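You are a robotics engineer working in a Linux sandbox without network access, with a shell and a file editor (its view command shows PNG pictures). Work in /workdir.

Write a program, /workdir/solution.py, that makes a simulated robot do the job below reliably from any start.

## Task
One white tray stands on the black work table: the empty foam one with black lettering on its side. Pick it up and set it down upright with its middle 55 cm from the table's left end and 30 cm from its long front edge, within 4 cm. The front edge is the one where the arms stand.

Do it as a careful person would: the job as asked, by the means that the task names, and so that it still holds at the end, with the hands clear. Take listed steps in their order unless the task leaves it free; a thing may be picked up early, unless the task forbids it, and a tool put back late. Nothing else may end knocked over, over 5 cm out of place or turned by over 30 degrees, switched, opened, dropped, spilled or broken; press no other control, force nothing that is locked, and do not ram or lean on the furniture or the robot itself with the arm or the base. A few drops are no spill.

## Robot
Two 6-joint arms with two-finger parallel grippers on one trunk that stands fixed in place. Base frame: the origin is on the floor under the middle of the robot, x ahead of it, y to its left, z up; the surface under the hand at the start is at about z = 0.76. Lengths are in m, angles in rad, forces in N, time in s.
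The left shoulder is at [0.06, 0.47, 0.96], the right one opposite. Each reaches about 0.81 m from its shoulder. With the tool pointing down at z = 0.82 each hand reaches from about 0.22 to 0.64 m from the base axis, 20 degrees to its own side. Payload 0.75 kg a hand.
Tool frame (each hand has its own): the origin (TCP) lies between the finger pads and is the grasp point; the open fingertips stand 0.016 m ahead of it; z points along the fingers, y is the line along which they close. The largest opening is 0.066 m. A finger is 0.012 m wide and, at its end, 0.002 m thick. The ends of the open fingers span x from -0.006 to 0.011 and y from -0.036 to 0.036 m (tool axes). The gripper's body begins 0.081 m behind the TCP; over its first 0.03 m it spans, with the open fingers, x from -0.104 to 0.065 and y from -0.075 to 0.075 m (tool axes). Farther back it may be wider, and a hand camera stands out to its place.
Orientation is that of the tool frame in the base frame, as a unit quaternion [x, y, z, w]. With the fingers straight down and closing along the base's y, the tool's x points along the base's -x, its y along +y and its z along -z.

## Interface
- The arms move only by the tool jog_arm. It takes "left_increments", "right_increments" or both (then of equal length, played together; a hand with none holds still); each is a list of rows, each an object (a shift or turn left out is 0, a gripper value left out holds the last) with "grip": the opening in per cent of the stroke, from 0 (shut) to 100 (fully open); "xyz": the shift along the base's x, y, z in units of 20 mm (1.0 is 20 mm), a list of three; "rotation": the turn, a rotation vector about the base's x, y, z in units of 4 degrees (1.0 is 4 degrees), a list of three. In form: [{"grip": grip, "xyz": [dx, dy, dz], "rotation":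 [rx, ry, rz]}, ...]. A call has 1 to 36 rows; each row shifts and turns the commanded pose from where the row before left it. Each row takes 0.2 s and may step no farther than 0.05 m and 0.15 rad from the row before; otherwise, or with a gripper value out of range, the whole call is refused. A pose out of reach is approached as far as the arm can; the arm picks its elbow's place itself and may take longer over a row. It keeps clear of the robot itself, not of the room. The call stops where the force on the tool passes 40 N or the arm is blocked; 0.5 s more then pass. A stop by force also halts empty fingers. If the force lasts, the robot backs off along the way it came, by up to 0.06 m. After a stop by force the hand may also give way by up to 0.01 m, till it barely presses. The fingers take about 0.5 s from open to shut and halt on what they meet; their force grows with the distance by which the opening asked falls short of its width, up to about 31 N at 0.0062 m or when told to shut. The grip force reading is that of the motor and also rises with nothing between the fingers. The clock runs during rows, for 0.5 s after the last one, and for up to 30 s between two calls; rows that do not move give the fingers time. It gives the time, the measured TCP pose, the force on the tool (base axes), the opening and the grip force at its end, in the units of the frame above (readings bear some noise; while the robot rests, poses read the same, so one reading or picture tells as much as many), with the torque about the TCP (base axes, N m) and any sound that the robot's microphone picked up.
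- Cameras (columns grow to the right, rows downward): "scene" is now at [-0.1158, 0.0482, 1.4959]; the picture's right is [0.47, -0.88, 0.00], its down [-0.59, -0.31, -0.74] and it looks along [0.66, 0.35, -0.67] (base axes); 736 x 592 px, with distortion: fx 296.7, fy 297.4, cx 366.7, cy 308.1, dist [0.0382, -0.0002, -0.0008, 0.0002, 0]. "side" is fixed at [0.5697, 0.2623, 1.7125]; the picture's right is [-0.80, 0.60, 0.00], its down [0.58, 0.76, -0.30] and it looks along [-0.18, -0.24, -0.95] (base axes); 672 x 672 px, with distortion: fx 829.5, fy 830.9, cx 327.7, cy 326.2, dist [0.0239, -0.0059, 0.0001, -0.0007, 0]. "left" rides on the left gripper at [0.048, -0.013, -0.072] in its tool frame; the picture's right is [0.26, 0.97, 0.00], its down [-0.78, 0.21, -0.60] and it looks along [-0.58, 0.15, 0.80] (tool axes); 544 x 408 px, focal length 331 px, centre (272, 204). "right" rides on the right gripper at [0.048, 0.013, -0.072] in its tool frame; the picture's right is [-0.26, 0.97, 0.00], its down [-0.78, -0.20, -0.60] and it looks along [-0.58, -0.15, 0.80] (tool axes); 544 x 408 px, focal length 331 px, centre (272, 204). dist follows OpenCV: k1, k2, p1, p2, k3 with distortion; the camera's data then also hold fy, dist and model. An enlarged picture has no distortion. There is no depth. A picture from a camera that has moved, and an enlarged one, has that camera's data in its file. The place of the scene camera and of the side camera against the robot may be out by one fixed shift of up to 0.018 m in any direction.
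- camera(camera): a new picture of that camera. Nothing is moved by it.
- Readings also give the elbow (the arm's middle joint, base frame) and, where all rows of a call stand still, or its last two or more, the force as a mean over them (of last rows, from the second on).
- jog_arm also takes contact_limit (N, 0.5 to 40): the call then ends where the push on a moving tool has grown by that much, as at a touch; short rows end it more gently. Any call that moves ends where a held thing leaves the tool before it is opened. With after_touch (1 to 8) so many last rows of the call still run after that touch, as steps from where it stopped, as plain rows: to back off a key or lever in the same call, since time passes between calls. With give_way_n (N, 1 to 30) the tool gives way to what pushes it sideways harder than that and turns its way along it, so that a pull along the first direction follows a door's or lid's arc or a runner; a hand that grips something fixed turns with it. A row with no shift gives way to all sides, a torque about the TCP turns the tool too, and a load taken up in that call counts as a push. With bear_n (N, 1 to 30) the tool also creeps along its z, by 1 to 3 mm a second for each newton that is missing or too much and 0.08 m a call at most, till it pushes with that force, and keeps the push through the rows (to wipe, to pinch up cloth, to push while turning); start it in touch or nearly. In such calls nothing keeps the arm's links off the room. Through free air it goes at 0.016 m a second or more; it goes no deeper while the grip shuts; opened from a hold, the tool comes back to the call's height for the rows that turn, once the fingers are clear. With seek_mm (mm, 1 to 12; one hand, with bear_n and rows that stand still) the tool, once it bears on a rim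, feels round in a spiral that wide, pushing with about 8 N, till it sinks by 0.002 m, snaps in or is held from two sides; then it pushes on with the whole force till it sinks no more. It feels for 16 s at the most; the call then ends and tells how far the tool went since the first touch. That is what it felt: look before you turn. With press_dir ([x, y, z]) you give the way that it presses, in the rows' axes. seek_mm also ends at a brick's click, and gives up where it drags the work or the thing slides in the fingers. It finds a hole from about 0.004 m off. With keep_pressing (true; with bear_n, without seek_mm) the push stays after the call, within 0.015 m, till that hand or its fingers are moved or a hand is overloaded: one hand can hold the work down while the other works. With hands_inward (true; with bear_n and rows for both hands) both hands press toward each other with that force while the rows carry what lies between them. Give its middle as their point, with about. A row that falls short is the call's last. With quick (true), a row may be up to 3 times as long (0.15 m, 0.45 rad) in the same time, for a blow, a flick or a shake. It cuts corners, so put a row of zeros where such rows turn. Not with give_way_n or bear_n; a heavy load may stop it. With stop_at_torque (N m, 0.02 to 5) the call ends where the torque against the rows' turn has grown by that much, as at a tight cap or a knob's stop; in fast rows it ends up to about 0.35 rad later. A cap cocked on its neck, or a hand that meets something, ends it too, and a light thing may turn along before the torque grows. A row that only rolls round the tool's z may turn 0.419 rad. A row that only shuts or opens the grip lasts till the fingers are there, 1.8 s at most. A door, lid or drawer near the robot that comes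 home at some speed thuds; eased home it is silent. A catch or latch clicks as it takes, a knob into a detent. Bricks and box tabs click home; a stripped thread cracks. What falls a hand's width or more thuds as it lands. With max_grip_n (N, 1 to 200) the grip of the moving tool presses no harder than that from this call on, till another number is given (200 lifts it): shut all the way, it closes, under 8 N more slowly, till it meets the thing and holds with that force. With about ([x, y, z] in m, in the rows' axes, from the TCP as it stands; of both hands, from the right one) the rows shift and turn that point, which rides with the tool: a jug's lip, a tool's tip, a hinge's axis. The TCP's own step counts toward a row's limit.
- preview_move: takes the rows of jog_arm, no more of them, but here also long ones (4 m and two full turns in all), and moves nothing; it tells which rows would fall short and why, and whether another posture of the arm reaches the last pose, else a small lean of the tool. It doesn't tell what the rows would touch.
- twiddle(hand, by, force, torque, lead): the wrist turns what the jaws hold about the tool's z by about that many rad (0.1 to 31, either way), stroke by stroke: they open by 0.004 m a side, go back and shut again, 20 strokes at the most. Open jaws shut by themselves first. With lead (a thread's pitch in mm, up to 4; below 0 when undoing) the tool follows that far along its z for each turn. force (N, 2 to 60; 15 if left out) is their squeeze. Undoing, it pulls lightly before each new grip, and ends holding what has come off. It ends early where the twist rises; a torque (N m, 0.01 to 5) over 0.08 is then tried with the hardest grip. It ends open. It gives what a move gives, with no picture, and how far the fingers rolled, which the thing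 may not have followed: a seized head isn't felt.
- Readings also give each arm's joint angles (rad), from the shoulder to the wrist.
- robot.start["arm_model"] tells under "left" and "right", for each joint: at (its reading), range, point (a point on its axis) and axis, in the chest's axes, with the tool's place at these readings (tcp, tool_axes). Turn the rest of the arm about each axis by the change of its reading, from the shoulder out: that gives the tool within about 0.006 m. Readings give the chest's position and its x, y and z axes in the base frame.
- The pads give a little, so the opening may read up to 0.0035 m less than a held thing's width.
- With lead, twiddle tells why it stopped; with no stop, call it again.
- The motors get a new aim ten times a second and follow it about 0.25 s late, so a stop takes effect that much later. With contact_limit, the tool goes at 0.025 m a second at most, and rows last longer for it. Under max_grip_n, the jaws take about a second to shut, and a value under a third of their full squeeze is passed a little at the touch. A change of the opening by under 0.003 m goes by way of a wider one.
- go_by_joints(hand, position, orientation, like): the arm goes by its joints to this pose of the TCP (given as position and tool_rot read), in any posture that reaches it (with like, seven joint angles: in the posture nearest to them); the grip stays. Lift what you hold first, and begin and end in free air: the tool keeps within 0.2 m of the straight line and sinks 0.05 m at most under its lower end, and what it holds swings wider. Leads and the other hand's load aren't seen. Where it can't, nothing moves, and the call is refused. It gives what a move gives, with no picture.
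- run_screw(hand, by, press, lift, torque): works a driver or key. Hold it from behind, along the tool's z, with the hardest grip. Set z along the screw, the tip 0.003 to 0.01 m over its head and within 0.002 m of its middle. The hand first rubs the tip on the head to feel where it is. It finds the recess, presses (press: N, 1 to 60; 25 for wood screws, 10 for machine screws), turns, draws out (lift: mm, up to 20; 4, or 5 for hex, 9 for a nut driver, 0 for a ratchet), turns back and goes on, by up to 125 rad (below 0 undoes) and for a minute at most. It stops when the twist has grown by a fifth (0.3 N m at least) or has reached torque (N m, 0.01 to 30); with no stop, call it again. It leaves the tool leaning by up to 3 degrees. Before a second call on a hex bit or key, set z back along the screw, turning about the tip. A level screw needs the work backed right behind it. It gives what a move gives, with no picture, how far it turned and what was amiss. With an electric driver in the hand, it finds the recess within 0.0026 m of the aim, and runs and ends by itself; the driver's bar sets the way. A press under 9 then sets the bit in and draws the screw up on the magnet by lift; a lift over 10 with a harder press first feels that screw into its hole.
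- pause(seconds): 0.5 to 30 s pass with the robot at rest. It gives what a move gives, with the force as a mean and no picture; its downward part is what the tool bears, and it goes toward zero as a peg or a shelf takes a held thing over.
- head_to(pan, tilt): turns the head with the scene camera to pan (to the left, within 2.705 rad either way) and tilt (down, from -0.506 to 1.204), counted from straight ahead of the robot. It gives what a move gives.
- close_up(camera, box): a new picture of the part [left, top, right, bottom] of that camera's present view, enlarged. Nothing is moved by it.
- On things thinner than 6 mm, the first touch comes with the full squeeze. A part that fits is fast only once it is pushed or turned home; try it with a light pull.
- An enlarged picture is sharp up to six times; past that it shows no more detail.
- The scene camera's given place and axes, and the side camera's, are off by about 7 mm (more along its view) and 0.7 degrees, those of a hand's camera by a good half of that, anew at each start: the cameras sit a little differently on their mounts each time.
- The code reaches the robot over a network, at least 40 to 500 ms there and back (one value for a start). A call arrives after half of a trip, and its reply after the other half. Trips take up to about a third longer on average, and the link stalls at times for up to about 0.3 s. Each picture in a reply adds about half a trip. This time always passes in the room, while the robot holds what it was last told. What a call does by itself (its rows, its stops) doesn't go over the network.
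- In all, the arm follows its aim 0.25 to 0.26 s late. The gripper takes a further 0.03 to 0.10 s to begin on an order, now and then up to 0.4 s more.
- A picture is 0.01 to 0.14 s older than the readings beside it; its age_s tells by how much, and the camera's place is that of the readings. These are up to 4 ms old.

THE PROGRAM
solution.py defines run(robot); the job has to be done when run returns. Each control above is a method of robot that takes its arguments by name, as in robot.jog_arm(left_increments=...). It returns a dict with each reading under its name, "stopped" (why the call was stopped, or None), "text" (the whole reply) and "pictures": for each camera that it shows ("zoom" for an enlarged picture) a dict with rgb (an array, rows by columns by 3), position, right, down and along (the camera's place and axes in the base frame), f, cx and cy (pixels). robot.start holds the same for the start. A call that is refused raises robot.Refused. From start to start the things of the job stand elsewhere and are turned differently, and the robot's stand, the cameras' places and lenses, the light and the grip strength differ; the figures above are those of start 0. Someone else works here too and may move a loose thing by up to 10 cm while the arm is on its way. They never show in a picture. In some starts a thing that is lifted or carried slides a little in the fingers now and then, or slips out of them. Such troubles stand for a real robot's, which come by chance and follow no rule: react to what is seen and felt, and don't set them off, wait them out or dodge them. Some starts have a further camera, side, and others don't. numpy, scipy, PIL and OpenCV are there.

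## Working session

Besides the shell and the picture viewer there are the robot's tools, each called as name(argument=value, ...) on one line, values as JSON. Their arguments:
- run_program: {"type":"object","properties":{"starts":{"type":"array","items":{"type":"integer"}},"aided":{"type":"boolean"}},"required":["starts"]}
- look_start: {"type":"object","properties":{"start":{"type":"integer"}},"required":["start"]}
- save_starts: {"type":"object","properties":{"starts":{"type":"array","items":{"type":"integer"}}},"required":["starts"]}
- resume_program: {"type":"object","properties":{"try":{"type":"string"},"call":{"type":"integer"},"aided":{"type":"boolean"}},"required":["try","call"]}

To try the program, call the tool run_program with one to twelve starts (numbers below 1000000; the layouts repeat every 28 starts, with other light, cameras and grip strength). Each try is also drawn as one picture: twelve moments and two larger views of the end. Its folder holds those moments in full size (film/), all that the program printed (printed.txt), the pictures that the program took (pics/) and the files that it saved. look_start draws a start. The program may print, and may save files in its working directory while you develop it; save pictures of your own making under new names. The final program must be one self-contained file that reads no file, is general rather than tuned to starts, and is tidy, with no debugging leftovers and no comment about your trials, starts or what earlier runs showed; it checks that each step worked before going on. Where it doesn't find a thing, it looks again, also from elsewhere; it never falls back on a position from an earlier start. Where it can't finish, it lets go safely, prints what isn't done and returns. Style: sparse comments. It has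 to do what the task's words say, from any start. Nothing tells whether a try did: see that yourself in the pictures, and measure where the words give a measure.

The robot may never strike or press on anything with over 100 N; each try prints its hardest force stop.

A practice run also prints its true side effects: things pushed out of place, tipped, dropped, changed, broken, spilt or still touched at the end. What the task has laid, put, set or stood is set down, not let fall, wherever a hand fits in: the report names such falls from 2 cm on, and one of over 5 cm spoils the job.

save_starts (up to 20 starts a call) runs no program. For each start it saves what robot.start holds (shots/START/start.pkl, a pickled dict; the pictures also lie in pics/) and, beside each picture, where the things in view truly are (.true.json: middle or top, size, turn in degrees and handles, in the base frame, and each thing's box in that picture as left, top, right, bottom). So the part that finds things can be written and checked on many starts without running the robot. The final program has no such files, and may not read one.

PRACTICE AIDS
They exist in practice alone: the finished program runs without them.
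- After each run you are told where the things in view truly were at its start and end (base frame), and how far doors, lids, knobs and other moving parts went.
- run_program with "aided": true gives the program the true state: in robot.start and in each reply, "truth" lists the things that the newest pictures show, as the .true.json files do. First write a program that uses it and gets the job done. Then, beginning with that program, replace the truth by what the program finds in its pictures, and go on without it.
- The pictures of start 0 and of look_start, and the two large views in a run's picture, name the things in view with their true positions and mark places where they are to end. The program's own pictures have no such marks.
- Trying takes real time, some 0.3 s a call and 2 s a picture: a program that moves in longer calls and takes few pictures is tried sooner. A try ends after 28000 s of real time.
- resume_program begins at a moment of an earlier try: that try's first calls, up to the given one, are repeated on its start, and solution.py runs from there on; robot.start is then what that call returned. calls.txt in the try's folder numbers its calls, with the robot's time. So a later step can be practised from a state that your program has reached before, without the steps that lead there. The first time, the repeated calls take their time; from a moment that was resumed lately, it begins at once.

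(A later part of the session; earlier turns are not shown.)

View /workdir/runs/019_start200779/film.png

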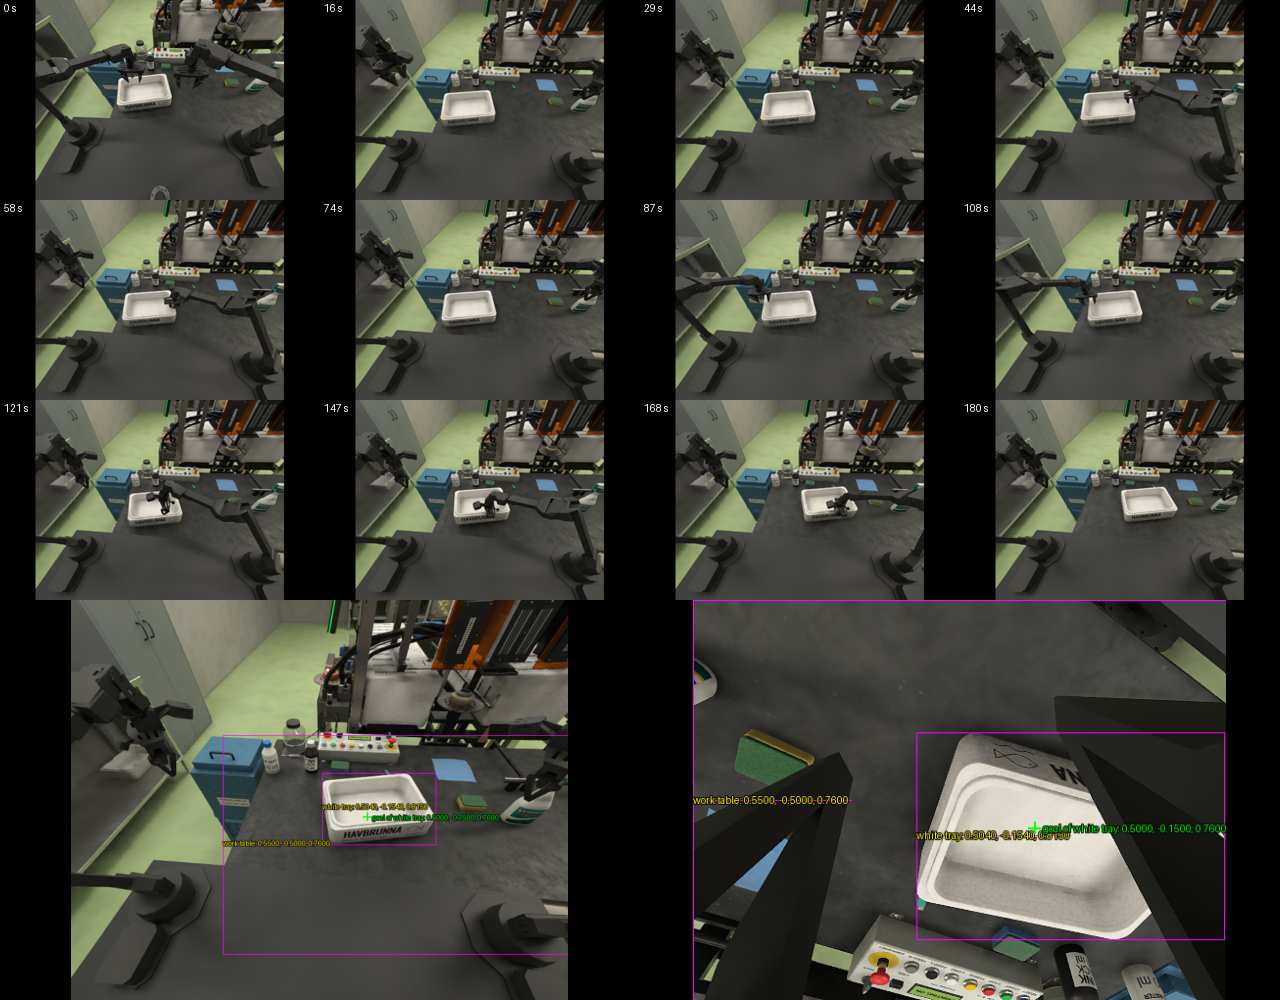

